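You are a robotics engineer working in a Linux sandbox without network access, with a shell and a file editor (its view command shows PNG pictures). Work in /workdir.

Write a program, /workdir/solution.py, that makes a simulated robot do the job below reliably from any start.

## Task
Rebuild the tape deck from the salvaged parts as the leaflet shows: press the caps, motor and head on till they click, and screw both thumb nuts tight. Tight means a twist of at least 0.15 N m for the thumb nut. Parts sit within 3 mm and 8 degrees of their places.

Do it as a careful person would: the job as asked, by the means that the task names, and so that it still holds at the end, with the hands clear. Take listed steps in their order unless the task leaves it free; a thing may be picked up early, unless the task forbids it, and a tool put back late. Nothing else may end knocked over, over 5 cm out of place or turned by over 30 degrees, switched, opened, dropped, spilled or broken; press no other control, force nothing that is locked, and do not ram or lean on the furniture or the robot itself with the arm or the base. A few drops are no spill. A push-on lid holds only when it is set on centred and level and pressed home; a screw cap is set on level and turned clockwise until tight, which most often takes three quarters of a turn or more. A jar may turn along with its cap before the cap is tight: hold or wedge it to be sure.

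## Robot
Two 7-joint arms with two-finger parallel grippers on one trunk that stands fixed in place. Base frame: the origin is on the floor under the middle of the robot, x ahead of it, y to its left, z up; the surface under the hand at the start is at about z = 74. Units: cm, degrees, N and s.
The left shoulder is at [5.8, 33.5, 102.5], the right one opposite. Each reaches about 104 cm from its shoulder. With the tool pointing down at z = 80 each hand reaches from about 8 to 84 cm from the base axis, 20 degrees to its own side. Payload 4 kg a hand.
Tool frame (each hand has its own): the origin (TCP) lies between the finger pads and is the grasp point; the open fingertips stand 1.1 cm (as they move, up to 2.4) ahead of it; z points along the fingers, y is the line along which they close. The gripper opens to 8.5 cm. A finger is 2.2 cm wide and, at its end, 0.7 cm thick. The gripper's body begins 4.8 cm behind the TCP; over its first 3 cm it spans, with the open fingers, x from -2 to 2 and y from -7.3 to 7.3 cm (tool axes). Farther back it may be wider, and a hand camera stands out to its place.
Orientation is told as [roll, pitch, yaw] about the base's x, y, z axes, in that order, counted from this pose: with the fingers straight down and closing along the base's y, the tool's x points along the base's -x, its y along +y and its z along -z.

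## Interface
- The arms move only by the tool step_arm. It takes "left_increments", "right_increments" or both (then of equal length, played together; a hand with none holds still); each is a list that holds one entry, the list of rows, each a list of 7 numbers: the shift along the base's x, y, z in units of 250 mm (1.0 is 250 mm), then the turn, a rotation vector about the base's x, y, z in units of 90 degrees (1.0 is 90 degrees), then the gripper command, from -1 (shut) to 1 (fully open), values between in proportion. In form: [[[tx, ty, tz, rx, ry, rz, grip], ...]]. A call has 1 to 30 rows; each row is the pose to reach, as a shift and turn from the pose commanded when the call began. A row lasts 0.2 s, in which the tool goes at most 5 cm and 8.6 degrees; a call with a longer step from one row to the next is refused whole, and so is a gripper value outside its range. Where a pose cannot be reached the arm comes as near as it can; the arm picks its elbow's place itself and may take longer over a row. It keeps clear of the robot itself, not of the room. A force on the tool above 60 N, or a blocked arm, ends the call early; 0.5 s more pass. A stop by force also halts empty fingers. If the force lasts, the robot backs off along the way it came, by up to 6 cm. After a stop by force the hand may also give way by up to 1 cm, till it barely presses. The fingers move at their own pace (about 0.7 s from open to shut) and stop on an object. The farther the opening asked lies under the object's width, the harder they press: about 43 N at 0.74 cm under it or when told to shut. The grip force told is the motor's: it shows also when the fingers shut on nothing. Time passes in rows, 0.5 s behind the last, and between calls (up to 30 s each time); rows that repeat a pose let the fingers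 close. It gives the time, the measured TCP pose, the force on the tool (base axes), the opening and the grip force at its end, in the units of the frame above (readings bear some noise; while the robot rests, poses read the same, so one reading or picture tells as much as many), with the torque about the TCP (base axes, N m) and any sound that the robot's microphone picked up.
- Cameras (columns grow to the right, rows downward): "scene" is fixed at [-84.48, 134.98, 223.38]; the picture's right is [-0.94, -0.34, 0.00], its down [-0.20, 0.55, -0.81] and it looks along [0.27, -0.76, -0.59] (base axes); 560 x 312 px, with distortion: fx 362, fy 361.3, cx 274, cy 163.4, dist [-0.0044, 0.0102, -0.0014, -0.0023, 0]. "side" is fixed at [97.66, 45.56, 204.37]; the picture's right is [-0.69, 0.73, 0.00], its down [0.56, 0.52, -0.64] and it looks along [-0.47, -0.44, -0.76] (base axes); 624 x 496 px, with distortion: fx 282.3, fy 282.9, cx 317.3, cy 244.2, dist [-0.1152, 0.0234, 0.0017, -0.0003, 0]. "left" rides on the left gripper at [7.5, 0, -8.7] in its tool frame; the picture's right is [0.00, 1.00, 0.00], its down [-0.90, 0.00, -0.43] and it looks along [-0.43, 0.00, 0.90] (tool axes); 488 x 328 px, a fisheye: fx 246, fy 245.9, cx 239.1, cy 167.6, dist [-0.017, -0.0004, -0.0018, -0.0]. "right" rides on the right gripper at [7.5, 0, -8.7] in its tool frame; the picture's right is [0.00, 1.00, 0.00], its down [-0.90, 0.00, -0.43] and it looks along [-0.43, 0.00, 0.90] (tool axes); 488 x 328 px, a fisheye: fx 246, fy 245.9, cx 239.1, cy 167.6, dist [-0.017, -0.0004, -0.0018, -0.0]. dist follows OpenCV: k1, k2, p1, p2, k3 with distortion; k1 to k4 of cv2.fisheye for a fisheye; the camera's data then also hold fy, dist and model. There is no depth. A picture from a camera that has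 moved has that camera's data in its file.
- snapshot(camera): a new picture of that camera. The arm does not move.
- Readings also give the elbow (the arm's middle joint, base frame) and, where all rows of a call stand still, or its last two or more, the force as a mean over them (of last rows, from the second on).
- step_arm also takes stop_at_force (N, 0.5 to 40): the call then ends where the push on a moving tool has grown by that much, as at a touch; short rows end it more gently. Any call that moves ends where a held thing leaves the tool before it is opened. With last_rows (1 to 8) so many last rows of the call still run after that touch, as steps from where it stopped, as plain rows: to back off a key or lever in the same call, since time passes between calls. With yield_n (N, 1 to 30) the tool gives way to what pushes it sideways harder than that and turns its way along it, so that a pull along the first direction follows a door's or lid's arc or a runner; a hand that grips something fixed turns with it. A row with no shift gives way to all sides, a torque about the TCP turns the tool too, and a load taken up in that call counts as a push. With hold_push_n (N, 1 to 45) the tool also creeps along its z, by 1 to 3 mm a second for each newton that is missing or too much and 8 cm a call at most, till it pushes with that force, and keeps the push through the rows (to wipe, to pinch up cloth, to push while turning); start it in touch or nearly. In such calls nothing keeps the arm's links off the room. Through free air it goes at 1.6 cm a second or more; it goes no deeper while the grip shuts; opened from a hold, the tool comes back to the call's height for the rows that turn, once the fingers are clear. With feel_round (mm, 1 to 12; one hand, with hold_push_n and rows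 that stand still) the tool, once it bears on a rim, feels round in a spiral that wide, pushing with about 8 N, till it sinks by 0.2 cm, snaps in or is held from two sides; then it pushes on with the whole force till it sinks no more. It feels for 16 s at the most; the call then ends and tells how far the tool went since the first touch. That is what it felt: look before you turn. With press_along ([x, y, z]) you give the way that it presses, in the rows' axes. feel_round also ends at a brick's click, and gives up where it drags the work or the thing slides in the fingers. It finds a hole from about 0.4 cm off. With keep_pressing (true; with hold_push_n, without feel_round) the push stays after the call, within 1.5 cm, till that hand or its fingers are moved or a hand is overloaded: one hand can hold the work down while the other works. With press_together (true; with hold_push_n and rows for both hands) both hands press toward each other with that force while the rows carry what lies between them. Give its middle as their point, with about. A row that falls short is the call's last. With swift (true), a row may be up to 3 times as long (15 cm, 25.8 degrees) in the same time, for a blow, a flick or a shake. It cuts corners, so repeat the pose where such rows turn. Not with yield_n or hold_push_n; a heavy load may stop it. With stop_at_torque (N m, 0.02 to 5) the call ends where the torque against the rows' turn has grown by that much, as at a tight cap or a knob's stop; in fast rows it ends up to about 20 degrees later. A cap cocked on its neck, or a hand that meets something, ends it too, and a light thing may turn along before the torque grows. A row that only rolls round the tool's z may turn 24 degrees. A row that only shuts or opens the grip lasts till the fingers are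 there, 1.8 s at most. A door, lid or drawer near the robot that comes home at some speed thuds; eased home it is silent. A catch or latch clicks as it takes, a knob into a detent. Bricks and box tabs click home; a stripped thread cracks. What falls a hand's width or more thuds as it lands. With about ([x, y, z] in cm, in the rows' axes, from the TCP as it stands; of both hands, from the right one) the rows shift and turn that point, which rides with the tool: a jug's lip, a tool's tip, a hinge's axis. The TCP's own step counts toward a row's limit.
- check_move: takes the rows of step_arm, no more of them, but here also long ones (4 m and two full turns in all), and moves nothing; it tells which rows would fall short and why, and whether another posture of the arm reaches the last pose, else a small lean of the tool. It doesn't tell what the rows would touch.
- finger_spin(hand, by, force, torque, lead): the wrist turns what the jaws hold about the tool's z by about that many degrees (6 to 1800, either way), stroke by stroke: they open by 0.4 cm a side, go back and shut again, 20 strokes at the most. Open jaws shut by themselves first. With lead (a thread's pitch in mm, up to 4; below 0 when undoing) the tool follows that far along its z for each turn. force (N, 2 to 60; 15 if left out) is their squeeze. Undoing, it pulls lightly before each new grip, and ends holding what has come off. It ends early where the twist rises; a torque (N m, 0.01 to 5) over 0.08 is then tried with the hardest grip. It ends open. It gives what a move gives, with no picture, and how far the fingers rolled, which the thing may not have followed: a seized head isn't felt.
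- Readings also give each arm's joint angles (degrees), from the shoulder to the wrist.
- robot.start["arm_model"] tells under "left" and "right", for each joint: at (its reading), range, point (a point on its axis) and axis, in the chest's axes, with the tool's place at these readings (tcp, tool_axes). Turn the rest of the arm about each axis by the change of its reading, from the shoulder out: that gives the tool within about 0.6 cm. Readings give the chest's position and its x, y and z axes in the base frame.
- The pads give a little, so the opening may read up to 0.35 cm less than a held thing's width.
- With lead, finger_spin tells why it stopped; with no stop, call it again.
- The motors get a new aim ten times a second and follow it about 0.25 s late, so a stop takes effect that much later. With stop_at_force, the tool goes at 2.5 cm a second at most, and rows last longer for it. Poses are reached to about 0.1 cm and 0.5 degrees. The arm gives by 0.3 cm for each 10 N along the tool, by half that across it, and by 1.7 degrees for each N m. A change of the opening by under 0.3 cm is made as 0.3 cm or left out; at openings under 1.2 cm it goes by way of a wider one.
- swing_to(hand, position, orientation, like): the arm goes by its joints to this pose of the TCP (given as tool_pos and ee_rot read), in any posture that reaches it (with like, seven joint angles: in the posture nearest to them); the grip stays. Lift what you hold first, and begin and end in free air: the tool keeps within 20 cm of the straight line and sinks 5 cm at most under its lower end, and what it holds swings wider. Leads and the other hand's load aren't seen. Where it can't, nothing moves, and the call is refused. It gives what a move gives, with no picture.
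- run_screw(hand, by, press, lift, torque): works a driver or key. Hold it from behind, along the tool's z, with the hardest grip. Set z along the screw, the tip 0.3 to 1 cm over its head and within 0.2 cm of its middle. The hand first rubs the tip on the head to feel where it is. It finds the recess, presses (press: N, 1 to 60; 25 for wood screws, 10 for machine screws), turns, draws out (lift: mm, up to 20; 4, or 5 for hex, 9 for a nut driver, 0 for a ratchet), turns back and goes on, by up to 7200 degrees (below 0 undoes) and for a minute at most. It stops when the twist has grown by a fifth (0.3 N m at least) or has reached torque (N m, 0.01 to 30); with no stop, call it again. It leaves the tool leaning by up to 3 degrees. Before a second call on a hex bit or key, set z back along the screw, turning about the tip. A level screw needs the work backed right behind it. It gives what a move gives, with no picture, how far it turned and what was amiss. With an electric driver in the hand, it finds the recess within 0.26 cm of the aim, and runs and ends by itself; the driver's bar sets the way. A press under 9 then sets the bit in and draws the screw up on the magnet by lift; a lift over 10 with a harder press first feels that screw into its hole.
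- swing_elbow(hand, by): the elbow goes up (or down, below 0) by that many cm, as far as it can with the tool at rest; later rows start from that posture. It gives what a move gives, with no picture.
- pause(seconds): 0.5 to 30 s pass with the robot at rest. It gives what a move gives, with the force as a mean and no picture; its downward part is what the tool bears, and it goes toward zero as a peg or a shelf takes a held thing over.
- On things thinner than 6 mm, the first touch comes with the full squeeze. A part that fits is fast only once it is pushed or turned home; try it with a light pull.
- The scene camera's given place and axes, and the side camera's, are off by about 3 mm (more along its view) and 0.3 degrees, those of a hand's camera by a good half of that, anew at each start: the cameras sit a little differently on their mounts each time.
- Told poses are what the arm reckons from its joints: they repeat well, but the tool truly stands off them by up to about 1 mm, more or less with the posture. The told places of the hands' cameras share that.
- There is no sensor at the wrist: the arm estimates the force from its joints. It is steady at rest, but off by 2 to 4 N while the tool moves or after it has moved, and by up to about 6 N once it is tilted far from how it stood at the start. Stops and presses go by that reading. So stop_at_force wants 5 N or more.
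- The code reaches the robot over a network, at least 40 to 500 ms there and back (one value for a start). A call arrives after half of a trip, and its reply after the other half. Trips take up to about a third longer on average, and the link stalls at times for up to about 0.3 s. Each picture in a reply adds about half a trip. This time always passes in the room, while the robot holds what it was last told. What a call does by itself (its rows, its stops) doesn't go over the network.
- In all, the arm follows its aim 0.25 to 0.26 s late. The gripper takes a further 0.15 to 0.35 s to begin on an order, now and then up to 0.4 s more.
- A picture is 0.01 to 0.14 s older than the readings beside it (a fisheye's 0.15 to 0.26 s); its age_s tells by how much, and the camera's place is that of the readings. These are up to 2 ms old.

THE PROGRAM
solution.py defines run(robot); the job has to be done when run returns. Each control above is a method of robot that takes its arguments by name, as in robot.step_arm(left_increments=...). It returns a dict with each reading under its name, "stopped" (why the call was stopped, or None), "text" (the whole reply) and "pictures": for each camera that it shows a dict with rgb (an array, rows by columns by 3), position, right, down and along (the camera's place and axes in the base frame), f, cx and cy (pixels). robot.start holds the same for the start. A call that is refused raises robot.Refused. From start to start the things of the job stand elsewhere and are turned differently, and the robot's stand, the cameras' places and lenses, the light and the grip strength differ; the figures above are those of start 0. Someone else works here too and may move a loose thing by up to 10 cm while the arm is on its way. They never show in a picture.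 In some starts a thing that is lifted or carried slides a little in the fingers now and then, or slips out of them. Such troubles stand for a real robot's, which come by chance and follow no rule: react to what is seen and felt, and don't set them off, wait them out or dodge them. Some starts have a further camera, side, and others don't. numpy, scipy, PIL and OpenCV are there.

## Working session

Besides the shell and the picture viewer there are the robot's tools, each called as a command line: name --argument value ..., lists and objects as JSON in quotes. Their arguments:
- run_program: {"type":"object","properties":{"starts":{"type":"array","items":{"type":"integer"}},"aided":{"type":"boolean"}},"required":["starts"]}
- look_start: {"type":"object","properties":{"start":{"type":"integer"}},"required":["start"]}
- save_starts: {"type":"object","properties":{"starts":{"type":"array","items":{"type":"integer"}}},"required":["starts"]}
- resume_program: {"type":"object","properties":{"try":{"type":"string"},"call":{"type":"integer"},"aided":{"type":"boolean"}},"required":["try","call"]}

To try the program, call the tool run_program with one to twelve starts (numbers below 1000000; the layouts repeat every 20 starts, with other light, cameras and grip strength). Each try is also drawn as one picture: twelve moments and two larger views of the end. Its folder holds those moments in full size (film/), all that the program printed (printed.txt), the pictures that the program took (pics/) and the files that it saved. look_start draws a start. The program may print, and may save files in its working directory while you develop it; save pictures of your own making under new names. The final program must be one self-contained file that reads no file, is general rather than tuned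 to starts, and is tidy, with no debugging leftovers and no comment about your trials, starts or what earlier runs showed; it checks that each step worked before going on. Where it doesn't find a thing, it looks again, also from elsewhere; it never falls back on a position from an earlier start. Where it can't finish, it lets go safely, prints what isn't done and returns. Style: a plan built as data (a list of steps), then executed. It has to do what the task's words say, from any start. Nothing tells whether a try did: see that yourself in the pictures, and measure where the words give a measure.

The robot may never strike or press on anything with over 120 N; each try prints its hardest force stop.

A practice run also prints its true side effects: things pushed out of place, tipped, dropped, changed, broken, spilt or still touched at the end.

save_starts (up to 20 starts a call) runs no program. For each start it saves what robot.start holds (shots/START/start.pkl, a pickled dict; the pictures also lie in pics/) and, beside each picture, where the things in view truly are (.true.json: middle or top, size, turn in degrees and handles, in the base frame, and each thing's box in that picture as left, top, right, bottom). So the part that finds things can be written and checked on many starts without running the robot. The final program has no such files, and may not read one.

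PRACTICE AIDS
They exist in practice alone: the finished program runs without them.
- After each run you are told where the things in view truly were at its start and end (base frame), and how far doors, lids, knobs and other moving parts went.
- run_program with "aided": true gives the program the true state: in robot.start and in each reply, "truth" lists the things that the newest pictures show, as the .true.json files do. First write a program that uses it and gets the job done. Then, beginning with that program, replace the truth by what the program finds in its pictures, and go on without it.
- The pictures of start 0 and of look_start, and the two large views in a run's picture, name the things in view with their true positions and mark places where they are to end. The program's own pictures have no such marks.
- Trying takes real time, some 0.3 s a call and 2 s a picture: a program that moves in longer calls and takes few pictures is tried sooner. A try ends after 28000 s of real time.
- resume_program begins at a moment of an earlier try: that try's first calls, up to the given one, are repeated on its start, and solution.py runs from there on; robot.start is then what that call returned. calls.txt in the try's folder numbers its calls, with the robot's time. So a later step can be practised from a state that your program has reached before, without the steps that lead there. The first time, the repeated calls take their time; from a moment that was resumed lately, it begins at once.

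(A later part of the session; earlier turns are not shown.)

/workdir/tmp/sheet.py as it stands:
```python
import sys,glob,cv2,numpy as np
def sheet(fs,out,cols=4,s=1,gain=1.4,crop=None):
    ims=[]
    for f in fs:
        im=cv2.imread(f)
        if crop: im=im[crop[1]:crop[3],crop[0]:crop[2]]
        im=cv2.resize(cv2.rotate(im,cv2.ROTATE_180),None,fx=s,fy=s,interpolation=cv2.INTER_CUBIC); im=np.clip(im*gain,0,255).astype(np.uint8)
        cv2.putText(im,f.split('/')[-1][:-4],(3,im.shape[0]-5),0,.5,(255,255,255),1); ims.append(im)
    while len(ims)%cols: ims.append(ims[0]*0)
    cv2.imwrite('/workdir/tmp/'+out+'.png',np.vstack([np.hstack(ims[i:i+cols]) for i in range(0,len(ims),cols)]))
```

View /workdir/tmp/v0.png

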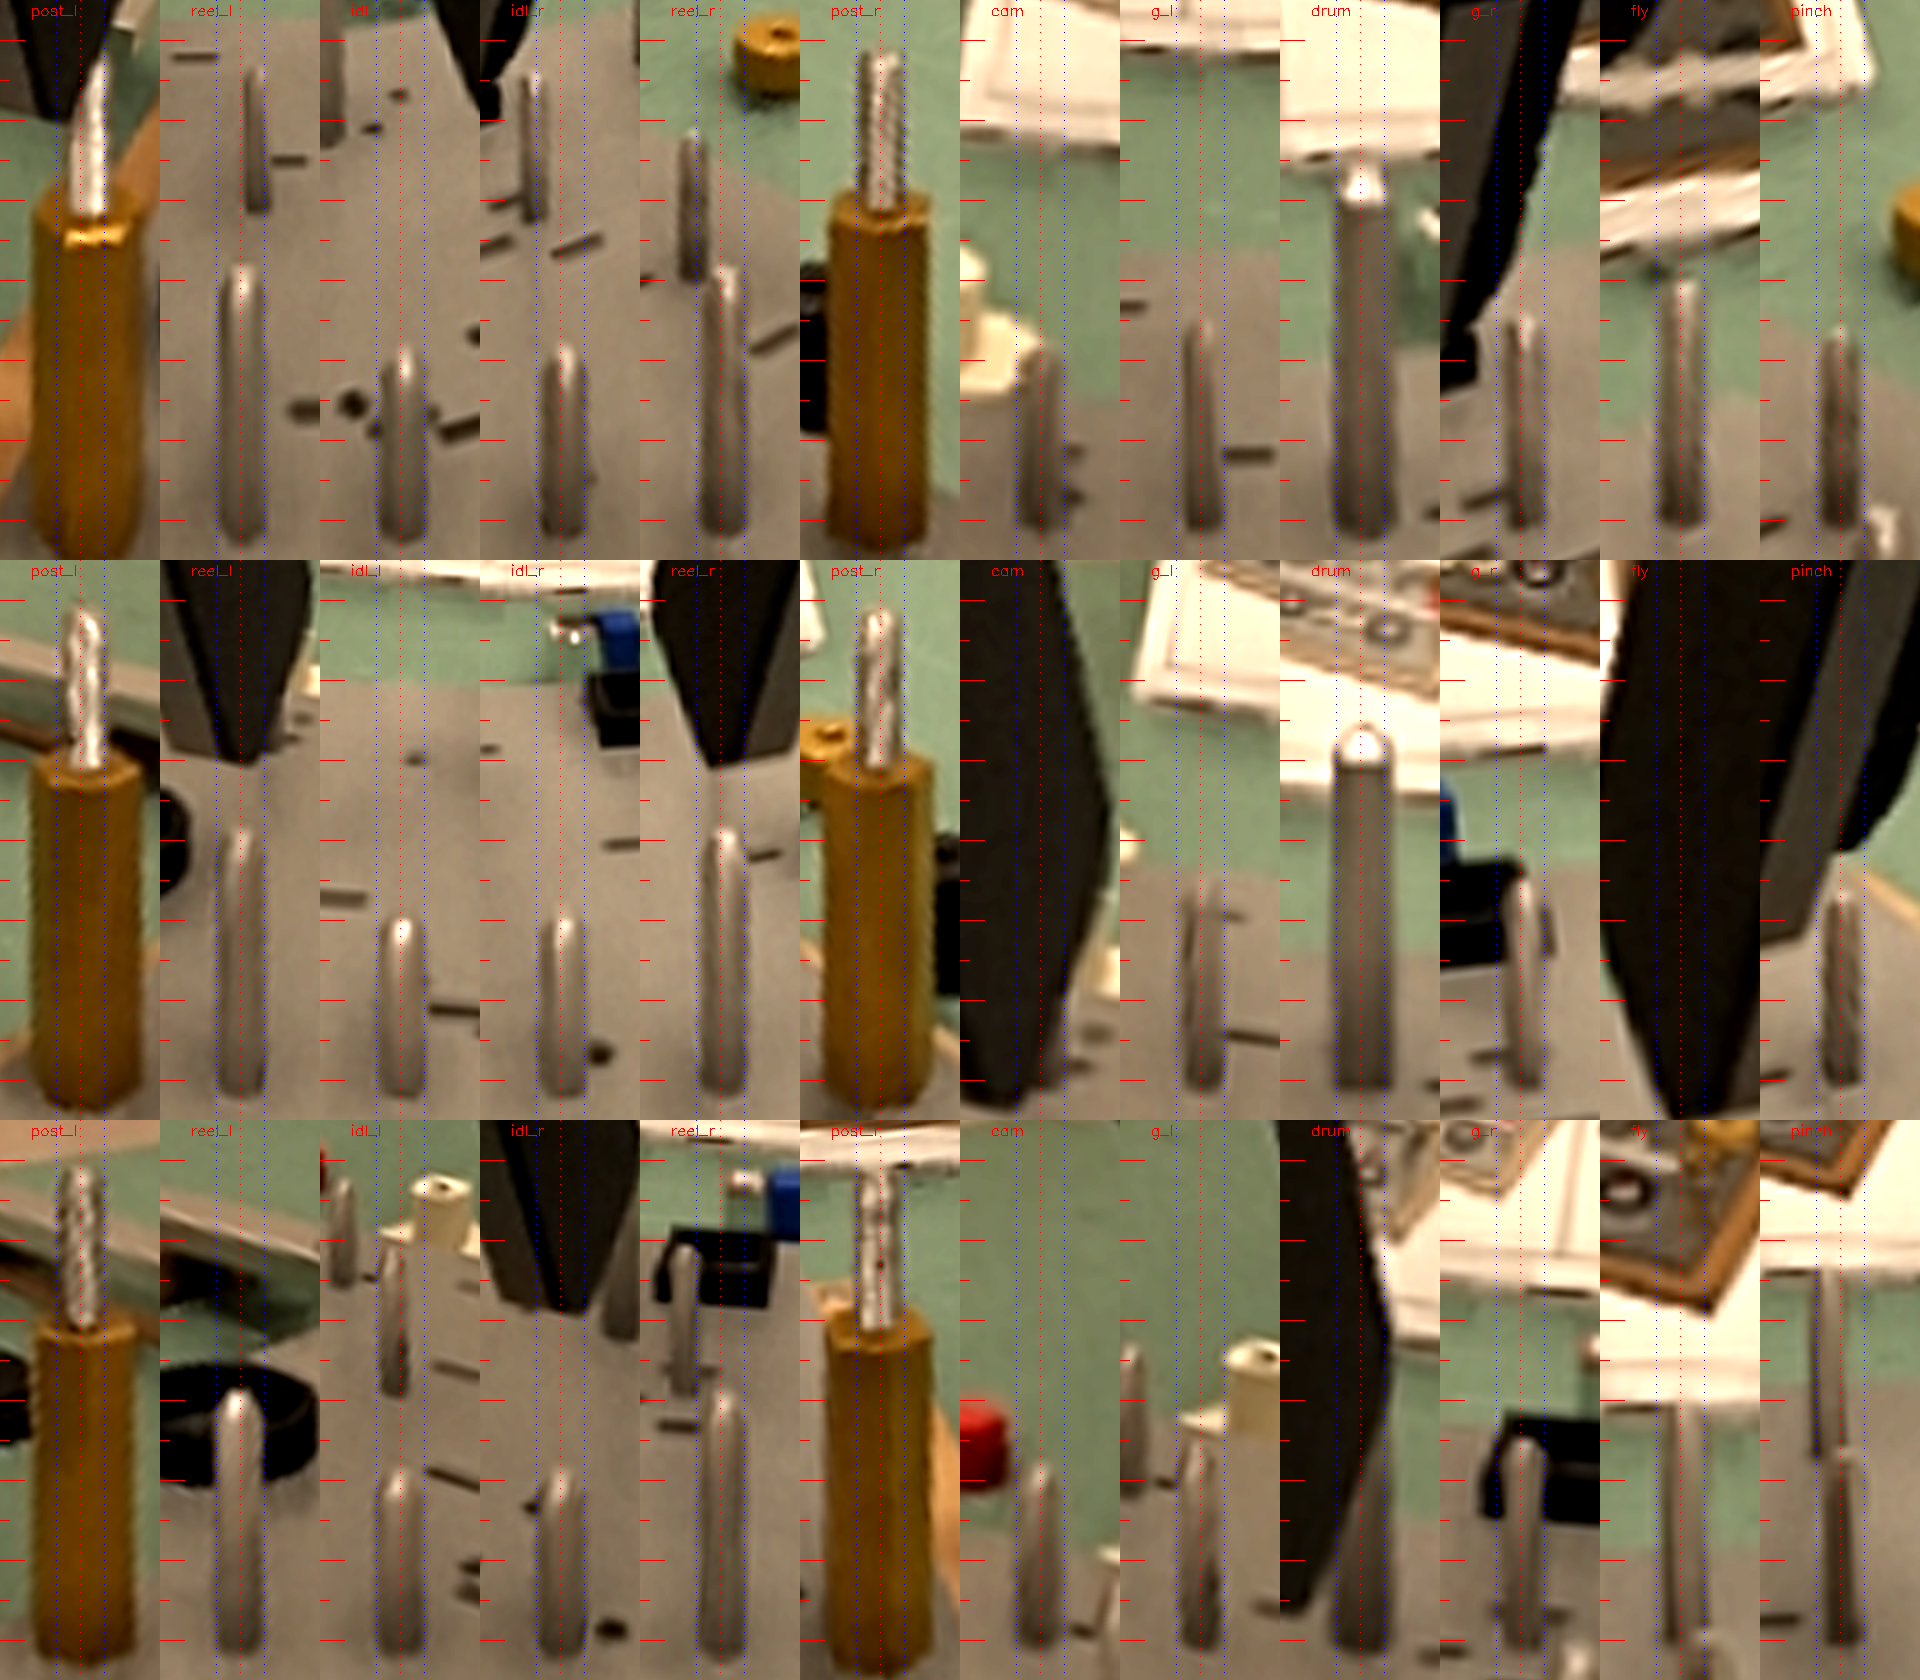

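View /workdir/tmp/v1.png

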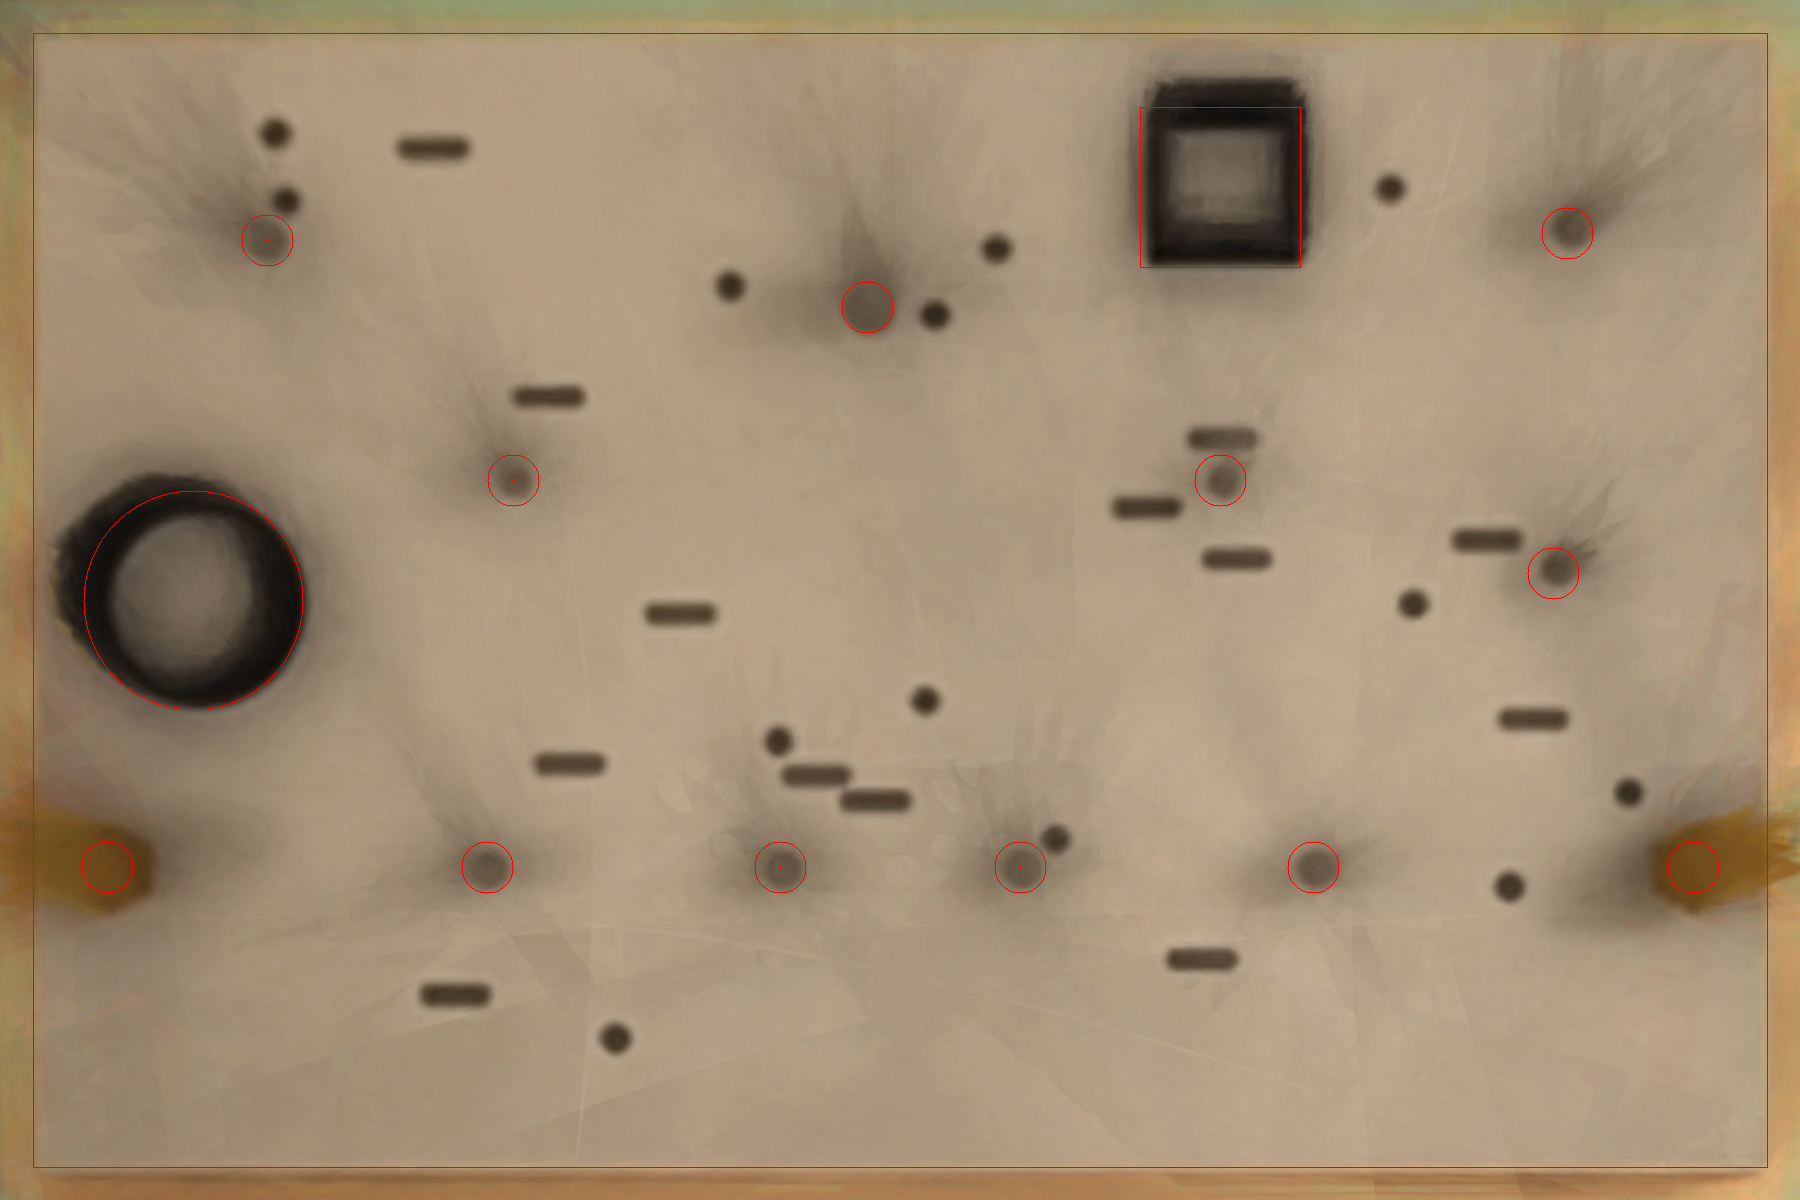

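```bash
cd /workdir
mkdir -p src; cat > src/arm0.py <<'E'
import numpy as np, cv2
from scipy.spatial.transform import Rotation
DOWN = np.diag([-1.0, 1.0, -1.0])
def turn(axis, deg):
    return cv2.Rodrigues(np.asarray(axis, float) * np.radians(deg))[0]
def attitude(yaw, tilt=0.0):
    return turn((0,0,1), yaw) @ turn((0,1,0), tilt) @ DOWN
def wrap(a): return (a + 180.0) % 360.0 - 180.0
class Chain:
    def __init__(s, m, chest):
        s.at=np.array(m['at']); s.rng=np.array(m['range']); s.pt=np.array(m['point'])+chest
        s.ax=np.array(m['axis']); s.ax/=np.linalg.norm(s.ax,axis=1)[:,None]; s.tcp=np.array(m['tcp'])+chest; s.R=np.array(m['tool_axes']).T
    def fk(s,q):
        R=np.eye(3); t=np.zeros(3); P=[];A=[]
        for p,a,d in zip(s.pt,s.ax,q-s.at):
            P.append(R@p+t); A.append(R@a); r=turn(a,d); t=t+R@(p-r@p); R=R@r
        return R@s.tcp+t,R@s.R,np.array(P),np.array(A)
    def ik(s,p,R):
        w=p-31*R[:,2]-s.pt[1]
        q=np.array([np.degrees(np.arctan2(w[1],w[0]))*s.ax[0,2],35,0,75,0,70,0.])
        r=s.fk(q)[1]; a=s.fk(q)[3][6]
        q[6]=np.degrees(np.arctan2(np.cross(r[:,1],R[:,1])@a,r[:,1]@R[:,1]))
        free=[0,1,3,4,5,6]
        for _ in range(40):
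            t,r,P,A=s.fk(q); e=np.r_[p-t,30*Rotation.from_matrix(R@r.T).as_rotvec()]
            if np.linalg.norm(e)<.05:
                return wrap(q)
            J=np.c_[np.cross(A,t-P),30*A].T[:,free]
            q[free]+=np.clip(np.degrees(np.linalg.solve(J.T@J+np.eye(6),J.T@e)),-25,25); q[3]=max(q[3],3)
class Arm:
    def __init__(s,robot,h):
        s.r=robot; s.h=h; s.last=robot.start; s.grip=1.; s.chain=Chain(robot.start['arm_model'][h],np.array(robot.start['chest position']))
    @property
    def pos(s): return np.array(s.last[s.h+'_tool_pos'],float)
    @property
    def rot(s): return Rotation.from_euler('xyz',s.last[s.h+'_ee_rot'],degrees=True).as_matrix()@DOWN
    @property
    def q(s): return np.array(s.last[s.h+'_joint angles'])
    def angles(s):
        R=s.rot; yaw=np.degrees(np.arctan2(-R[0,1],R[1,1])); z=turn((0,0,1),-yaw)@R[:,2]
        return yaw,np.degrees(np.arctan2(-z[0],-z[2]))
    def rows(s,rows,**kw):
        s.last=s.r.step_arm(**{s.h+'_increments':[[[float(x) for x in r] for r in rows]]},**kw); return s.last
    def go(s,p,yaw=None,tilt=0.,step=4.,hold=2,**kw):
        p=np.array(p,float); y0,t0=s.angles()
        if yaw is None: yaw=y0
        q=s.chain.ik(p,attitude(yaw,tilt)); dy=wrap(yaw-y0)
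        if q is not None: dy+=360*round((q[6]-s.q[6]-dy)/360)
        p0=s.pos; n=int(np.ceil(max(np.linalg.norm(p-p0)/step,np.hypot(dy,tilt-t0)/7.5,1e-6)))
        W=[(p0+(p-p0)*k/n,attitude(y0+dy*k/n,t0+(tilt-t0)*k/n)) for k in range(1,n+1)]; W+=W[-1:]*hold
        pb,Rb=s.pos,s.rot
        while W:
            w,W=W[:18] if len(W)>22 else W,W[18:] if len(W)>22 else []
            s.rows([[*(a-pb)/25,*Rotation.from_matrix(R@Rb.T).as_rotvec(degrees=True)/90,s.grip] for a,R in w],**kw); pb,Rb=w[-1]
        return s.last
    def swing(s,p,yaw,tilt=0.):
        q=s.chain.ik(np.array(p,float),attitude(yaw,tilt))
        s.last=s.r.swing_to(hand=s.h,position=[float(x) for x in p],orientation=[0.,float(tilt),float(wrap(yaw))],like=[float(x) for x in q]); return q
    def snap(s): return s.r.snapshot(camera=s.h)
E
cat src/arm0.py > solution.py; cat >> solution.py <<'E'
import pickle
def run(robot):
    A={h:Arm(robot,h) for h in ('left','right')}
    T=robot.start['truth']; C=np.array([t for t in T if t['name']=='cross brace'][0]['centre'][:2])-[10.5,29]
    log=[]
    def shot(a,tag,p,yaw,tilt=0):
        a.go(p,yaw,tilt); r=a.snap(); log.append((tag,a.h,a.last,r['pictures'][a.h]))
        e=a.pos-p
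        if tag!='near' or abs(e).max()>.15: print(tag,a.h,np.round(p,1),yaw,np.round(e,2),a.q,a.last['stopped'])
    for h,s in (('left',1),('right',-1)):
        a=A[h]; t0=a.last['t']; q=a.swing([40,s*45,108],s*90); print(h,np.round(q),a.q,a.last['t']-t0)
    for h,s in (('left',1),('right',-1)):
        a=A[h]
        for y in (32,16,0): shot(a,'survey',[C[0]+2,C[1]+s*y,98],s*90)
        shot(a,'cal',[C[0]+2,C[1],86],0)
        shot(a,'cal',[C[0],C[1]+s*2,86],s*90)
        shot(a,'cal',[C[0]-3,C[1],86],s*180)
        shot(a,'cal',[C[0]-5,C[1],86],s*90,-25)
        a.go([C[0]-5,C[1]+s*15,92],s*90)
        for t in T:
            x,y=t['centre'][:2]
            if (y-C[1])*s>0 and t['name']!='cross brace' and np.hypot(x-6,y-s*33.5)<70 and x<C[0]+13:
                a.go([x,y,88],s*90); shot(a,'near',[x,y,82],s*90); a.go([x,y,88],s*90)
        a.go([40,s*45,108],s*90)
    pickle.dump((log,T),open('log.pkl','wb'))
E
```

```text
(no output)
```

run_program --starts '[0,13]' --aided true

```text
start 0: the program ran to its end; ended at 107 s after 118 calls; force stops 0; side effects: none; picture: runs/007_start0/film.png
truly, at the start (base frame, cm): reel table middle [75.7, 16.1, 75.1], turned -100.0 degrees; idler gear middle [46.5, 18.4, 75.0], turned -99.0 degrees; guide roller middle [46.6, -17.0, 75.2], turned 2.0 degrees; reel table middle [55.1, 45.6, 75.1], turned 100.0 degrees; idler gear middle [51.8, 33.3, 75.0], turned 48.0 degrees; guide roller middle [44.1, -26.2, 75.2], turned 83.0 degrees; cam gear middle [53.1, 24.2, 75.0], turned 92.0 degrees; capstan flywheel middle [59.0, -27.9, 75.1], turned -60.0 degrees; pinch roller middle [56.9, -38.0, 75.0], turned -31.0 degrees; lower drum middle [48.4, 0.5, 74.9], turned 85.0 degrees; upper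 drum middle [75.8, -21.1, 74.8], turned -11.0 degrees; cross brace middle [72.5, 34.0, 75.8], turned -90.0 degrees; loading motor middle [66.7, 40.2, 75.2], turned 113.0 degrees; audio head middle [44.6, -8.7, 74.8], turned -3.0 degrees; drum cap middle [48.4, 10.2, 74.7], turned -37.0 degrees; reel cap middle [45.9, 48.2, 74.6], turned -59.0 degrees
truly, at the end (base frame, cm): reel table middle [75.7, 16.1, 75.1], turned -100.0 degrees; idler gear middle [46.5, 18.4, 75.0], turned -99.0 degrees; guide roller middle [46.6, -17.0, 75.2], turned 2.0 degrees; reel table middle [55.1, 45.6, 75.1], turned 100.0 degrees; idler gear middle [51.8, 33.3, 75.0], turned 48.0 degrees; guide roller middle [44.1, -26.2, 75.2], turned 83.0 degrees; cam gear middle [53.1, 24.2, 75.0], turned 92.0 degrees; capstan flywheel middle [59.0, -27.9, 75.1], turned -60.0 degrees; pinch roller middle [56.9, -38.0, 75.0], turned -31.0 degrees; lower drum middle [48.4, 0.5, 74.9], turned 85.0 degrees; upper drum middle [75.8, -21.1, 74.8], turned -11.0 degrees; cross brace middle [72.5, 34.0, 75.8], turned -90.0 degrees; loading motor middle [66.7, 40.2, 75.2], turned 113.0 degrees; audio head middle [44.6, -8.7, 74.8], turned -3.0 degrees; drum cap middle [48.4, 10.2, 74.7], turned -37.0 degrees; thumb nut middle [46.1, -42.1, 74.7], turned 6.0 degrees
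left [-20.   7.   0.  93.   0.  80. 110.] [-22.2   7.   -2.9  92.7   0.3  80.3 109.2] 3.5
right [-20.   7.   0.  93.  -0.  80. 110.] [-23.2   7.1  -4.   92.6   0.5  80.4 109.2] 7.0
survey left [64. 37. 98.] 90 [ 0.05 -0.02 -0.03] [-5.3 40.4 -2.8 59.9  1.9 79.7 92.9] None
survey left [64. 21. 98.] 90 [-0.01 -0.03  0.04] [ 9.9 42.1 -3.9 56.7  2.7 81.3 76.8] None
survey left [64.  5. 98.] 90 [0.01 0.03 0.05] [24.5 51.7 -4.  37.8  3.2 90.6 63.1] None
cal left [64.  5. 86.] 0 [-0.05  0.05 -0.11] [  50.    72.9   84.9   54.1  -72.9   96.2 -175.6] None
cal left [62.  7. 86.] 90 [ 1.96 -1.9  -0.06] [  50.2   77.9   96.8   54.3  -83.6  102.7 -175.3] None
cal left [59.  5. 86.] 180 [ 4.81 -0.08 -0.06] [  50.4   77.8   96.7   54.4  -83.5  102.7 -175.4] None
cal left [57.  5. 86.] 90 [ 6.79 -0.08 -0.08] [  50.5   79.1   99.8   55.3  -86.6  104.2 -175.3] None
near left [46.5 18.4 82. ] 90 [ 16.92 -13.23   3.94] [  51.3   80.6  103.2   57.4  -89.1  105.7 -175.1] None
near left [55.1 45.6 82. ] 90 [  8.19 -40.36   3.95] [  51.5   80.6  103.2   57.9  -88.9  105.7 -175.2] None
near left [51.8 33.3 82. ] 90 [ 11.06 -27.46   3.84] [  51.8   81.5  105.    59.9  -90.1  106.9 -175.1] None
near left [53.1 24.2 82. ] 90 [  9.38 -17.86   3.82] [  52.3   81.5  105.    61.7  -89.6  106.9 -175.3] None
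near left [66.7 40.2 82. ] 90 [ -4.24 -33.75   3.82] [  52.3   81.5  105.1   61.9  -89.5  106.9 -175.1] None
near left [48.4 10.2 82. ] 90 [13.7  -3.88  3.81] [  52.9   81.5  105.1   62.7  -89.3  106.9 -175.3] None
near left [45.9 48.2 82. ] 90 [ 16.02 -41.95   3.8 ] [  53.2   81.5  105.1   63.1  -89.2  106.9 -175.2] None
survey right [ 64. -27.  98.] -90 [ 0.04 -0.01 -0.02] [ 3.2 40.7 -5.4 59.5  3.4 79.7 82.2] None
survey right [ 64. -11.  98.] -90 [0.02 0.01 0.02] [18.6 47.1 -5.6 47.1  4.2 85.9 66.9] None
survey right [64.  5. 98.] -90 [-1.000e-02 -1.239e+01  4.000e-02] [22.  49.8 -5.5 41.7  4.3 88.7 64.1] None
cal right [64.  5. 86.] 0 [-1.000e-02 -1.234e+01  1.203e+01] [22.  49.8 -5.6 41.7  4.5 88.7 64.7] None
cal right [62.  3. 86.] -90 [  2.   -10.39  12.03] [22.  49.8 -5.6 41.7  4.5 88.7 64.8] None
cal right [59.  5. 86.] -180 [  5.   -12.39  12.03] [22.  49.8 -5.6 41.7  4.5 88.7 64.8] None
cal right [57.  5. 86.] -90 [  7.   -12.39  12.02] [22.  49.8 -5.6 41.7  4.5 88.7 64.8] None
near right [48.4  0.5 82. ] -90 [ 1.09 -4.9   5.97] [29.9 37.8 -5.5 84.8  4.  57.7 53.7] None

start 13: the program ran to its end; ended at 140 s after 121 calls; force stops 0; side effects: none; picture: runs/007_start13/film.png
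truly, at the start (base frame, cm): reel table middle [23.2, 27.0, 75.1], turned 113.0 degrees; idler gear middle [55.4, 11.0, 75.0], turned 63.0 degrees; guide roller middle [50.9, -8.1, 75.2], turned -52.0 degrees; reel table middle [35.3, 45.5, 75.1], turned -121.0 degrees; idler gear middle [64.1, 47.3, 75.0], turned -91.0 degrees; guide roller middle [27.3, -5.1, 75.2], turned 73.0 degrees; cam gear middle [26.4, 38.8, 75.0], turned -115.0 degrees; capstan flywheel middle [24.1, -25.3, 75.1], turned 108.0 degrees; pinch roller middle [46.7, -14.0, 75.0], turned 171.0 degrees; lower drum middle [26.5, 2.0, 74.9], turned 59.0 degrees; upper drum middle [41.9, -40.1, 74.8], turned 134.0 degrees; cross brace middle [52.5, 39.0, 75.8], turned -90.0 degrees; loading motor middle [44.5, 35.5, 75.2], turned 164.0 degrees; audio head middle [24.9, -12.5, 74.8], turned -179.0 degrees; drum cap middle [36.8, -15.5, 74.7], turned 170.0 degrees; reel cap middle [39.1, 29.9, 74.6], turned 78.0 degrees
truly, at the end (base frame, cm): reel table middle [23.2, 27.0, 75.1], turned 113.0 degrees; idler gear middle [55.4, 11.0, 75.0], turned 63.0 degrees; guide roller middle [50.9, -8.1, 75.2], turned -52.0 degrees; reel table middle [35.3, 45.5, 75.1], turned -121.0 degrees; idler gear middle [64.1, 47.3, 75.0], turned -91.0 degrees; guide roller middle [27.3, -5.1, 75.2], turned 73.0 degrees; cam gear middle [26.4, 38.8, 75.0], turned -115.0 degrees; capstan flywheel middle [24.1, -25.3, 75.1], turned 108.0 degrees; pinch roller middle [46.7, -14.0, 75.0], turned 171.0 degrees; lower drum middle [26.5, 2.0, 74.9], turned 59.0 degrees; upper drum middle [41.9, -40.1, 74.8], turned 134.0 degrees; cross brace middle [52.5, 39.0, 75.8], turned -90.0 degrees; loading motor middle [44.5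, 35.5, 75.2], turned 164.0 degrees; audio head middle [24.9, -12.5, 74.8], turned -179.0 degrees; drum cap middle [36.8, -15.5, 74.7], turned 170.0 degrees; thumb nut middle [40.7, -8.7, 74.7], turned 150.0 degrees
  0.  93.   0.  80. 110.] [-15.2   6.8   5.   92.9  -0.5  80.3 110.3] 14.3
right [-20.   7.   0.  93.  -0.  80. 110.] [-16.8   6.8   3.6  92.9  -0.6  80.3 110.7] 17.9
survey left [44. 42. 98.] 90 [-0.06 -0.06 -0.02] [-15.2  15.1  -2.4 101.7   0.9  63.2 102.6] None
survey left [44. 26. 98.] 90 [-0.03  0.02 -0.04] [  2.5  15.   -9.3 102.1   2.3  63.   77.4] None
survey left [44. 10. 98.] 90 [ 0.07 -0.04  0.04] [ 21.3  22.7 -13.8  91.3   5.7  66.7  53.6] None
cal left [44. 10. 86.] 0 [-0.02  0.08 -0.02] [  67.3   41.    57.4  104.2  -40.6   58.  -173.3] None
cal left [42. 12. 86.] 90 [ 1.23 -1.16  0.03] [  71.4   88.5  119.4  106.6  -79.6  117.3 -175.6] None
cal left [39. 10. 86.] 180 [ 4.14  0.98 -0.01] [  71.4   88.5  119.3  106.9  -79.5  117.3 -175.3] None
cal left [37. 10. 86.] 90 [ 6.05  1.11 -0.02] [  71.4   88.5  119.4  107.2  -79.3  117.3 -175.5] None
near left [23.2 27.  82. ] 90 [ 19.41 -14.99   4.04] [  71.1   88.1  119.5  109.3  -78.5  116.9 -175.4] None
near left [35.3 45.5 82. ] 90 [  6.92 -32.44   4.03] [  70.2   88.1  119.9  111.8  -78.2  117.2 -175.1] None
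near left [26.4 38.8 82. ] 90 [ 15.33 -24.74   4.05] [  69.5   87.5  119.8  113.4  -77.   117.1 -175.3] None
near left [44.5 35.5 82. ] 90 [ -3.12 -20.44   4.07] [  68.6   87.6  120.5  115.6  -76.5  117.3 -175.4] None
near left [39.1 29.9 82. ] 90 [  1.89 -13.83   3.98] [  67.8   87.2  120.4  117.2  -75.6  117.  -175.3] None
survey right [ 44. -22.  98.] -90 [ 0.03  0.05 -0.04] [  6.4  16.5 -12.4 100.2   3.9  63.7  69.7] None
survey right [44. -6. 98.] -90 [-0.04  0.04  0.03] [ 24.8  25.6 -15.7  87.    7.2  68.4  48. ] None
survey right [44. 10. 98.] -90 [ 0.04 -5.6   0.03] [ 35.8  34.7 -15.8  71.7   9.5  75.1  38.7] None
cal right [44. 10. 86.] 0 [ 0.04 -5.64 12.04] [ 35.8  34.7 -15.8  71.8   9.5  75.   38.8] None
cal right [42.  8. 86.] -90 [ 2.04 -3.64 12.03] [ 35.8  34.7 -15.8  71.8   9.5  75.   38.8] None
cal right [39. 10. 86.] -180 [ 3.14 -3.76  7.66] [42.3 35.4 -8.  77.9  4.5 66.4  5.3] None
cal right [37. 10. 86.] -90 [ 5.14 -3.76  7.67] [42.3 35.4 -8.  77.9  4.5 66.4  5.4] None
near right [27.3 -5.1 82. ] -90 [10.31 -1.31  5.96] [ 27.1  27.1 -17.7 107.   10.8  47.3  40. ] None
near right [ 24.1 -25.3  82. ] -90 [13.52 18.89  5.97] [ 27.1  27.1 -17.7 107.   10.8  47.3  40. ] None
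near right [26.5  2.  82. ] -90 [11.05 -8.76  5.93] [ 27.3  26.9 -17.  107.2  10.4  47.4  40.5] None
near right [ 24.9 -12.5  82. ] -90 [ 3.63 -5.92  6.03] [ 13.2  11.9 -22.2 131.1   7.   38.1  49.8] None
```

```bash
cd /workdir; sed -i 's/dy+=360\*round((q\[6\]-s.q\[6\]-dy)\/360)/dy+=360*round(((q[6]-s.q[6])*np.sign(s.chain.ax[6,2])-dy)\/360)/' src/arm0.py solution.py; grep -n "dy+=" solution.py; sed -i "s/if tag!='near' or abs(e).max()>.15: print/if abs(e).max()>.15 or y==0: print/" solution.py
```

```text
48:        if q is not None: dy+=360*round(((q[6]-s.q[6])*np.sign(s.chain.ax[6,2])-dy)/360)
```

run_program --starts '[0,13,6,15]' --aided true

```text
start 0: the program ran to its end; ended at 128 s after 86 calls; force stops 0; side effects: none; picture: runs/008_start0/film.png
truly, at the start (base frame, cm): reel table middle [75.7, 16.1, 75.1], turned -100.0 degrees; idler gear middle [46.5, 18.4, 75.0], turned -99.0 degrees; guide roller middle [46.6, -17.0, 75.2], turned 2.0 degrees; reel table middle [55.1, 45.6, 75.1], turned 100.0 degrees; idler gear middle [51.8, 33.3, 75.0], turned 48.0 degrees; guide roller middle [44.1, -26.2, 75.2], turned 83.0 degrees; cam gear middle [53.1, 24.2, 75.0], turned 92.0 degrees; capstan flywheel middle [59.0, -27.9, 75.1], turned -60.0 degrees; pinch roller middle [56.9, -38.0, 75.0], turned -31.0 degrees; lower drum middle [48.4, 0.5, 74.9], turned 85.0 degrees; upper drum middle [75.8, -21.1, 74.8], turned -11.0 degrees; cross brace middle [72.5, 34.0, 75.8], turned -90.0 degrees; loading motor middle [66.7, 40.2, 75.2], turned 113.0 degrees; audio head middle [44.6, -8.7, 74.8], turned -3.0 degrees; drum cap middle [48.4, 10.2, 74.7], turned -37.0 degrees; reel cap middle [45.9, 48.2, 74.6], turned -59.0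 degrees
truly, at the end (base frame, cm): reel table middle [75.7, 16.1, 75.1], turned -100.0 degrees; idler gear middle [46.5, 18.4, 75.0], turned -99.0 degrees; guide roller middle [46.6, -17.0, 75.2], turned 2.0 degrees; reel table middle [55.1, 45.6, 75.1], turned 100.0 degrees; idler gear middle [51.8, 33.3, 75.0], turned 48.0 degrees; guide roller middle [44.1, -26.2, 75.2], turned 83.0 degrees; cam gear middle [53.1, 24.2, 75.0], turned 92.0 degrees; capstan flywheel middle [59.0, -27.9, 75.1], turned -60.0 degrees; pinch roller middle [56.9, -38.0, 75.0], turned -31.0 degrees; lower drum middle [48.4, 0.5, 74.9], turned 85.0 degrees; upper drum middle [75.8, -21.1, 74.8], turned -11.0 degrees; cross brace middle [72.5, 34.0, 75.8], turned -90.0 degrees; loading motor middle [66.7, 40.2, 75.2], turned 113.0 degrees; audio head middle [44.6, -8.7, 74.8], turned -3.0 degrees; reel cap middle [45.9, 48.2, 74.6], turned -59.0 degrees; thumb nut middle [46.1, -42.1, 74.7], turned 6.0 degrees
left [-20.   7.   0.  93.   0.  80. 110.] [-22.2   7.   -2.9  92.7   0.3  80.3 109.2] 3.5
right [-20.   7.   0.  93.  -0.  80. 110.] [-23.2   7.1  -4.   92.6   0.5  80.4 109.2] 7.0
survey left [64.  5. 98.] 90 [0.01 0.03 0.05] [24.5 51.7 -4.  37.8  3.2 90.6 63.1] None
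cal left [64.  5. 86.] 0 [-0.02 -0.01 -0.02] [ 18.4  57.  -19.6  51.7  17.2  74.  145.8] None
cal left [62.  7. 86.] 90 [-0.02  0.03 -0.07] [25.1 50.8  0.7 61.9 -0.7 67.1 65.5] None
cal left [59.  5. 86.] 180 [0.09 0.01 0.11] [ 37.4  49.3  20.5  66.9 -16.9  66.7 -16.7] None
cal left [57.  5. 86.] 90 [-0.06 -0.01 -0.06] [42.8 58.3 10.4 51.7 11.4 85.5 51.4] None
survey right [64.  5. 98.] -90 [-0.04 -1.25 -0.04] [ 32.3  68.3  -3.9   1.7   4.  109.9  57.7] None
cal right [64.  5. 86.] 0 [-0.01 -0.02  0.05] [ 29.8  65.5 -14.2  31.1  13.   84.1 142.7] None
cal right [62.  3. 86.] -90 [-0.01  0.1   0.04] [32.5 59.  -0.5 44.2  0.3 76.9 57.3] None
cal right [59.  5. 86.] -180 [ 0.03 -0.09 -0.09] [ 42.3  56.7  18.2  50.7 -15.5  74.4 -27.9] None
cal right [57.  5. 86.] -90 [-0.03  0.03  0.02] [ 41.3  82.3 -94.9  11.1 110.4 117.7  43. ] None

start 13: the program ran to its end; ended at 148 s after 86 calls; force stops 0; side effects: none; picture: runs/008_start13/film.png
truly, at the start (base frame, cm): reel table middle [23.2, 27.0, 75.1], turned 113.0 degrees; idler gear middle [55.4, 11.0, 75.0], turned 63.0 degrees; guide roller middle [50.9, -8.1, 75.2], turned -52.0 degrees; reel table middle [35.3, 45.5, 75.1], turned -121.0 degrees; idler gear middle [64.1, 47.3, 75.0], turned -91.0 degrees; guide roller middle [27.3, -5.1, 75.2], turned 73.0 degrees; cam gear middle [26.4, 38.8, 75.0], turned -115.0 degrees; capstan flywheel middle [24.1, -25.3, 75.1], turned 108.0 degrees; pinch roller middle [46.7, -14.0, 75.0], turned 171.0 degrees; lower drum middle [26.5, 2.0, 74.9], turned 59.0 degrees; upper drum middle [41.9, -40.1, 74.8], turned 134.0 degrees; cross brace middle [52.5, 39.0, 75.8], turned -90.0 degrees; loading motor middle [44.5, 35.5, 75.2], turned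 164.0 degrees; audio head middle [24.9, -12.5, 74.8], turned -179.0 degrees; drum cap middle [36.8, -15.5, 74.7], turned 170.0 degrees; reel cap middle [39.1, 29.9, 74.6], turned 78.0 degrees
truly, at the end (base frame, cm): reel table middle [23.2, 27.0, 75.1], turned 113.0 degrees; idler gear middle [55.4, 11.0, 75.0], turned 63.0 degrees; guide roller middle [50.9, -8.1, 75.2], turned -52.0 degrees; reel table middle [35.3, 45.5, 75.1], turned -121.0 degrees; idler gear middle [64.1, 47.3, 75.0], turned -91.0 degrees; guide roller middle [27.3, -5.1, 75.2], turned 73.0 degrees; cam gear middle [26.4, 38.8, 75.0], turned -115.0 degrees; capstan flywheel middle [24.1, -25.3, 75.1], turned 108.0 degrees; pinch roller middle [46.7, -14.0, 75.0], turned 171.0 degrees; lower drum middle [26.5, 2.0, 74.9], turned 59.0 degrees; upper drum middle [41.9, -40.1, 74.8], turned 134.0 degrees; cross brace middle [52.5, 39.0, 75.8], turned -90.0 degrees; loading motor middle [44.5, 35.5, 75.2], turned 164.0 degrees; audio head middle [24.9, -12.5, 74.8], turned -179.0 degrees; drum cap middle [36.8, -15.5, 74.7], turned 170.0 degrees; reel cap middle [39.1, 29.9, 74.6], turned 78.0 degrees
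left [-20.   7.   0.  93.   0.  80. 110.] [-15.2   6.8   5.   92.9  -0.5  80.3 110.3] 14.3
right [-20.   7.   0.  93.  -0.  80. 110.] [-16.8   6.8   3.6  92.9  -0.6  80.3 110.7] 17.9
survey left [44. 10. 98.] 90 [0.06 0.03 0.06] [ 21.3  22.8 -14.   91.1   6.   67.   53.2] None
cal left [44. 10. 86.] 0 [ 0.01 -0.02 -0.03] [  9.1  35.5 -32.7 101.6  23.7  49.9 127.8] None
cal left [42. 12. 86.] 90 [-0.01 -0.03  0.02] [ 24.6  28.7  -7.7 107.4   5.3  44.6  54.6] None
cal left [39. 10. 86.] 180 [ 0.01  0.06 -0.01] [ 45.5  26.9  15.1 111.1 -10.1  43.2 -24.2] None
cal left [37. 10. 86.] 90 [ 0.01 -0.08  0.03] [48.6 36.8 -1.2 97.9 18.6 65.8 29.3] None
near left [23.2 27.  82. ] 90 [0.03 0.01 4.76] [-13.6   4.2 -33.8 145.1   4.4  31.7  65.9] None
survey right [44. 10. 98.] -90 [ 0.02 -0.02  0.03] [ 41.3  40.3 -15.3  61.5  10.2  79.5  35.1] None
cal right [44. 10. 86.] 0 [0.05 0.03 0.01] [ 31.4  50.3 -34.7  72.4  28.8  65.9 112. ] None
cal right [42.  8. 86.] -90 [-0.01 -0.03  0.08] [ 41.1  42.7 -13.3  80.3  10.7  58.2  33.4] None
cal right [39. 10. 86.] -180 [-0.02  0.07 -0.05] [ 58.8  41.7  11.   81.5  -8.4  57.8 -46. ] None
cal right [37. 10. 86.] -90 [-0.02 -0.02 -0.04] [58.2 56.5 -6.4 55.7 16.  90.8 23.9] None
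near right [ 24.1 -25.3  82. ] -90 [ 0.07 -0.02  2.66] [-18.2  14.2 -47.5 144.8  23.   27.6  40.9] None

start 6: the program ran to its end; ended at 122 s after 78 calls; force stops 0; side effects: none; picture: runs/008_start6/film.png
truly, at the start (base frame, cm): reel table middle [42.6, 17.3, 75.1], turned 30.0 degrees; idler gear middle [90.9, 23.5, 75.0], turned -81.0 degrees; guide roller middle [79.9, -7.4, 75.2], turned 121.0 degrees; reel table middle [57.3, 27.8, 75.1], turned -121.0 degrees; idler gear middle [77.2, 17.3, 75.0], turned -10.0 degrees; guide roller middle [66.9, -28.8, 75.2], turned -120.0 degrees; cam gear middle [60.2, 39.8, 75.0], turned -162.0 degrees; capstan flywheel middle [48.4, -18.3, 75.1], turned -86.0 degrees; pinch roller middle [74.2, -35.5, 75.0], turned 114.0 degrees; lower drum middle [67.3, -21.9, 74.9], turned -14.0 degrees; upper drum middle [44.5, -5.5, 74.8], turned -173.0 degrees; cross brace middle [72.5, 29.0, 75.8], turned -90.0 degrees; loading motor middle [79.2, 9.4, 75.2], turned 80.0 degrees; audio head middle [63.6, -16.0, 74.8], turned -172.0 degrees; drum cap middle [43.1, 10.5, 74.7], turned 16.0 degrees; reel cap middle [48.8, 29.7, 74.6], turned 39.0 degrees
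truly, at the end (base frame, cm): reel table middle [42.6, 17.3, 75.1], turned 30.0 degrees; idler gear middle [90.9, 23.5, 75.0], turned -81.0 degrees; guide roller middle [79.9, -7.4, 75.2], turned 121.0 degrees; reel table middle [57.3, 27.8, 75.1], turned -121.0 degrees; idler gear middle [77.2, 17.3, 75.0], turned -10.0 degrees; guide roller middle [59.3, -22.7, 75.2], turned -121.0 degrees; cam gear middle [60.2, 39.8, 75.0], turned -162.0 degrees; capstan flywheel middle [48.4, -18.3, 75.1], turned -86.0 degrees; pinch roller middle [74.2, -35.5, 75.0], turned 114.0 degrees; lower drum middle [67.3, -21.9, 74.9], turned -14.0 degrees; upper drum middle [44.5, -5.5, 74.8], turned -173.0 degrees; cross brace middle [72.5, 29.0, 75.8], turned -90.0 degrees; loading motor middle [79.2, 9.4, 75.2], turned 80.0 degrees; audio head middle [63.6, -16.0, 74.8], turned -172.0 degrees; drum cap middle [43.1, 10.5, 74.7], turned 16.0 degrees; reel cap middle [48.8, 29.7, 74.6], turned 39.0 degrees
left [-20.   7.   0.  93.   0.  80. 110.] [-22.7   7.   -3.3  92.8   0.3  80.3 109.4] 2.8
right [-20.   7.   0.  93.   0.  80. 110.] [-22.    7.   -2.3  92.7   0.   80.3 109.4] 5.5
survey left [64.  0. 98.] 90 [-0.11  0.03 -0.08] [28.7 57.3 -4.2 26.1  3.8 96.5 59.2] None
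cal left [64.  0. 86.] 0 [ 0.05 -0.    0.05] [ 23.7  60.9 -18.8  42.6  16.9  78.6 143.5] None
cal left [62.  2. 86.] 90 [0.03 0.05 0.05] [28.6 54.6 -0.6 53.8  0.5 71.8 61.4] None
cal left [59.  0. 86.] 180 [ 0.01 -0.04 -0.02] [ 40.2  52.6  19.7  59.8 -16.7  70.  -22.2] None
cal left [57.  0. 86.] 90 [-0.03 -0.05 -0.01] [45.1 64.1 10.3 38.6 10.1 93.5 49.9] None
survey right [64.  0. 98.] -90 [ 0.01 -0.04 -0.07] [28.8 57.5 -4.2 25.7  3.9 96.7 59.3] None
cal right [64.  0. 86.] 0 [-0.01  0.05  0.  ] [ 24.3  60.7 -17.2  42.6  15.3  78.6 143.7] None
cal right [62. -2. 86.] -90 [0.03 0.01 0.04] [28.7 54.3 -0.6 54.3  0.7 71.2 61. ] None
cal right [59.  0. 86.] -180 [-0.04  0.03 -0.02] [ 40.2  52.6  19.7  59.9 -16.7  70.  -22.2] None
cal right [57.  0. 86.] -90 [ 0.07 -0.08  0.03] [44.6 64.3 10.  37.9  9.9 94.1 50.4] None

start 15: the program ran to its end; ended at 144 s after 90 calls; force stops 0; side effects: none; picture: runs/008_start15/film.png
truly, at the start (base frame, cm): reel table middle [43.6, 19.6, 75.1], turned -161.0 degrees; idler gear middle [78.5, 16.8, 75.0], turned 44.0 degrees; guide roller middle [63.4, -49.3, 75.2], turned 157.0 degrees; reel table middle [33.3, 18.5, 75.1], turned -87.0 degrees; idler gear middle [53.3, 17.5, 75.0], turned -108.0 degrees; guide roller middle [63.8, -26.2, 75.2], turned 166.0 degrees; cam gear middle [39.3, 32.3, 75.0], turned 99.0 degrees; capstan flywheel middle [44.4, -38.9, 75.1], turned -39.0 degrees; pinch roller middle [45.6, -24.2, 75.0], turned 45.0 degrees; lower drum middle [58.9, -37.1, 74.9], turned 135.0 degrees; upper drum middle [34.6, -56.0, 74.8], turned 78.0 degrees; cross brace middle [62.5, 24.0, 75.8], turned -90.0 degrees; loading motor middle [64.0, -0.7, 75.2], turned 33.0 degrees;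 audio head middle [36.2, -40.4, 74.8], turned -151.0 degrees; drum cap middle [35.7, -14.5, 74.7], turned -76.0 degrees; reel cap middle [39.0, -5.7, 74.6], turned 6.0 degrees
truly, at the end (base frame, cm): reel table middle [43.6, 19.6, 75.1], turned -161.0 degrees; idler gear middle [78.5, 16.8, 75.0], turned 44.0 degrees; guide roller middle [69.4, -42.3, 75.2], turned 157.0 degrees; reel table middle [33.3, 18.5, 75.1], turned -87.0 degrees; idler gear middle [53.3, 17.5, 75.0], turned -108.0 degrees; guide roller middle [63.8, -26.2, 75.2], turned 166.0 degrees; cam gear middle [39.3, 32.3, 75.0], turned 99.0 degrees; capstan flywheel middle [44.4, -38.9, 75.1], turned -39.0 degrees; pinch roller middle [45.6, -24.2, 75.0], turned 45.0 degrees; lower drum middle [58.9, -37.1, 74.9], turned 135.0 degrees; upper drum middle [34.6, -56.0, 74.8], turned 78.0 degrees; cross brace middle [62.5, 24.0, 75.8], turned -90.0 degrees; loading motor middle [64.0, -0.7, 75.2], turned 33.0 degrees; audio head middle [36.2, -40.4, 74.8], turned -151.0 degrees; drum cap middle [35.7, -14.5, 74.7], turned -76.0 degrees; reel cap middle [39.0, -5.7, 74.6], turned 6.0 degrees
left [-20.   7.   0.  93.  -0.  80. 110.] [-22.1   6.9  -2.8  92.9   0.3  80.1 109.5] 3.0
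right [-20.   7.   0.  93.   0.  80. 110.] [-21.5   7.   -2.   92.7   0.2  80.4 109.6] 6.0
survey left [54. -5. 98.] 90 [ 0.01  0.01 -0.03] [34.6 45.9 -9.2 50.   6.5 84.6 48.5] None
cal left [54. -5. 86.] 0 [ 0.02  0.04 -0.01] [ 26.5  53.2 -26.6  62.2  22.4  69.3 128.3] None
cal left [52. -3. 86.] 90 [-0.01 -0.03  0.04] [34.8 46.9 -6.4 70.4  5.4 63.1 48.5] None
cal left [49. -5. 86.] 180 [ 0.    0.01 -0.02] [ 50.   45.7  16.5  74.  -13.2  62.3 -31.9] None
cal left [47. -5. 86.] 90 [0.   0.   0.02] [51.9 58.4  1.7 51.  14.3 90.4 36.7] None
survey right [54. -5. 98.] -90 [-0.03  0.   -0.05] [25.7 36.8 -8.3 67.1  4.9 76.4 56.6] None
cal right [54. -5. 86.] 0 [-0.02 -0.01  0.04] [ 15.4  46.4 -27.7  77.4  22.5  61.7 133.3] None
cal right [52. -7. 86.] -90 [0.01 0.02 0.  ] [26.7 40.  -4.5 84.7  3.7 55.3 57.7] None
cal right [49. -5. 86.] -180 [ 0.02 -0.07 -0.01] [ 44.4  38.7  19.1  88.9 -14.8  54.8 -20.4] None
cal right [47. -5. 86.] -90 [-0.02  0.   -0.01] [47.2 47.9  4.3 74.  15.  76.2 39.9] None
```

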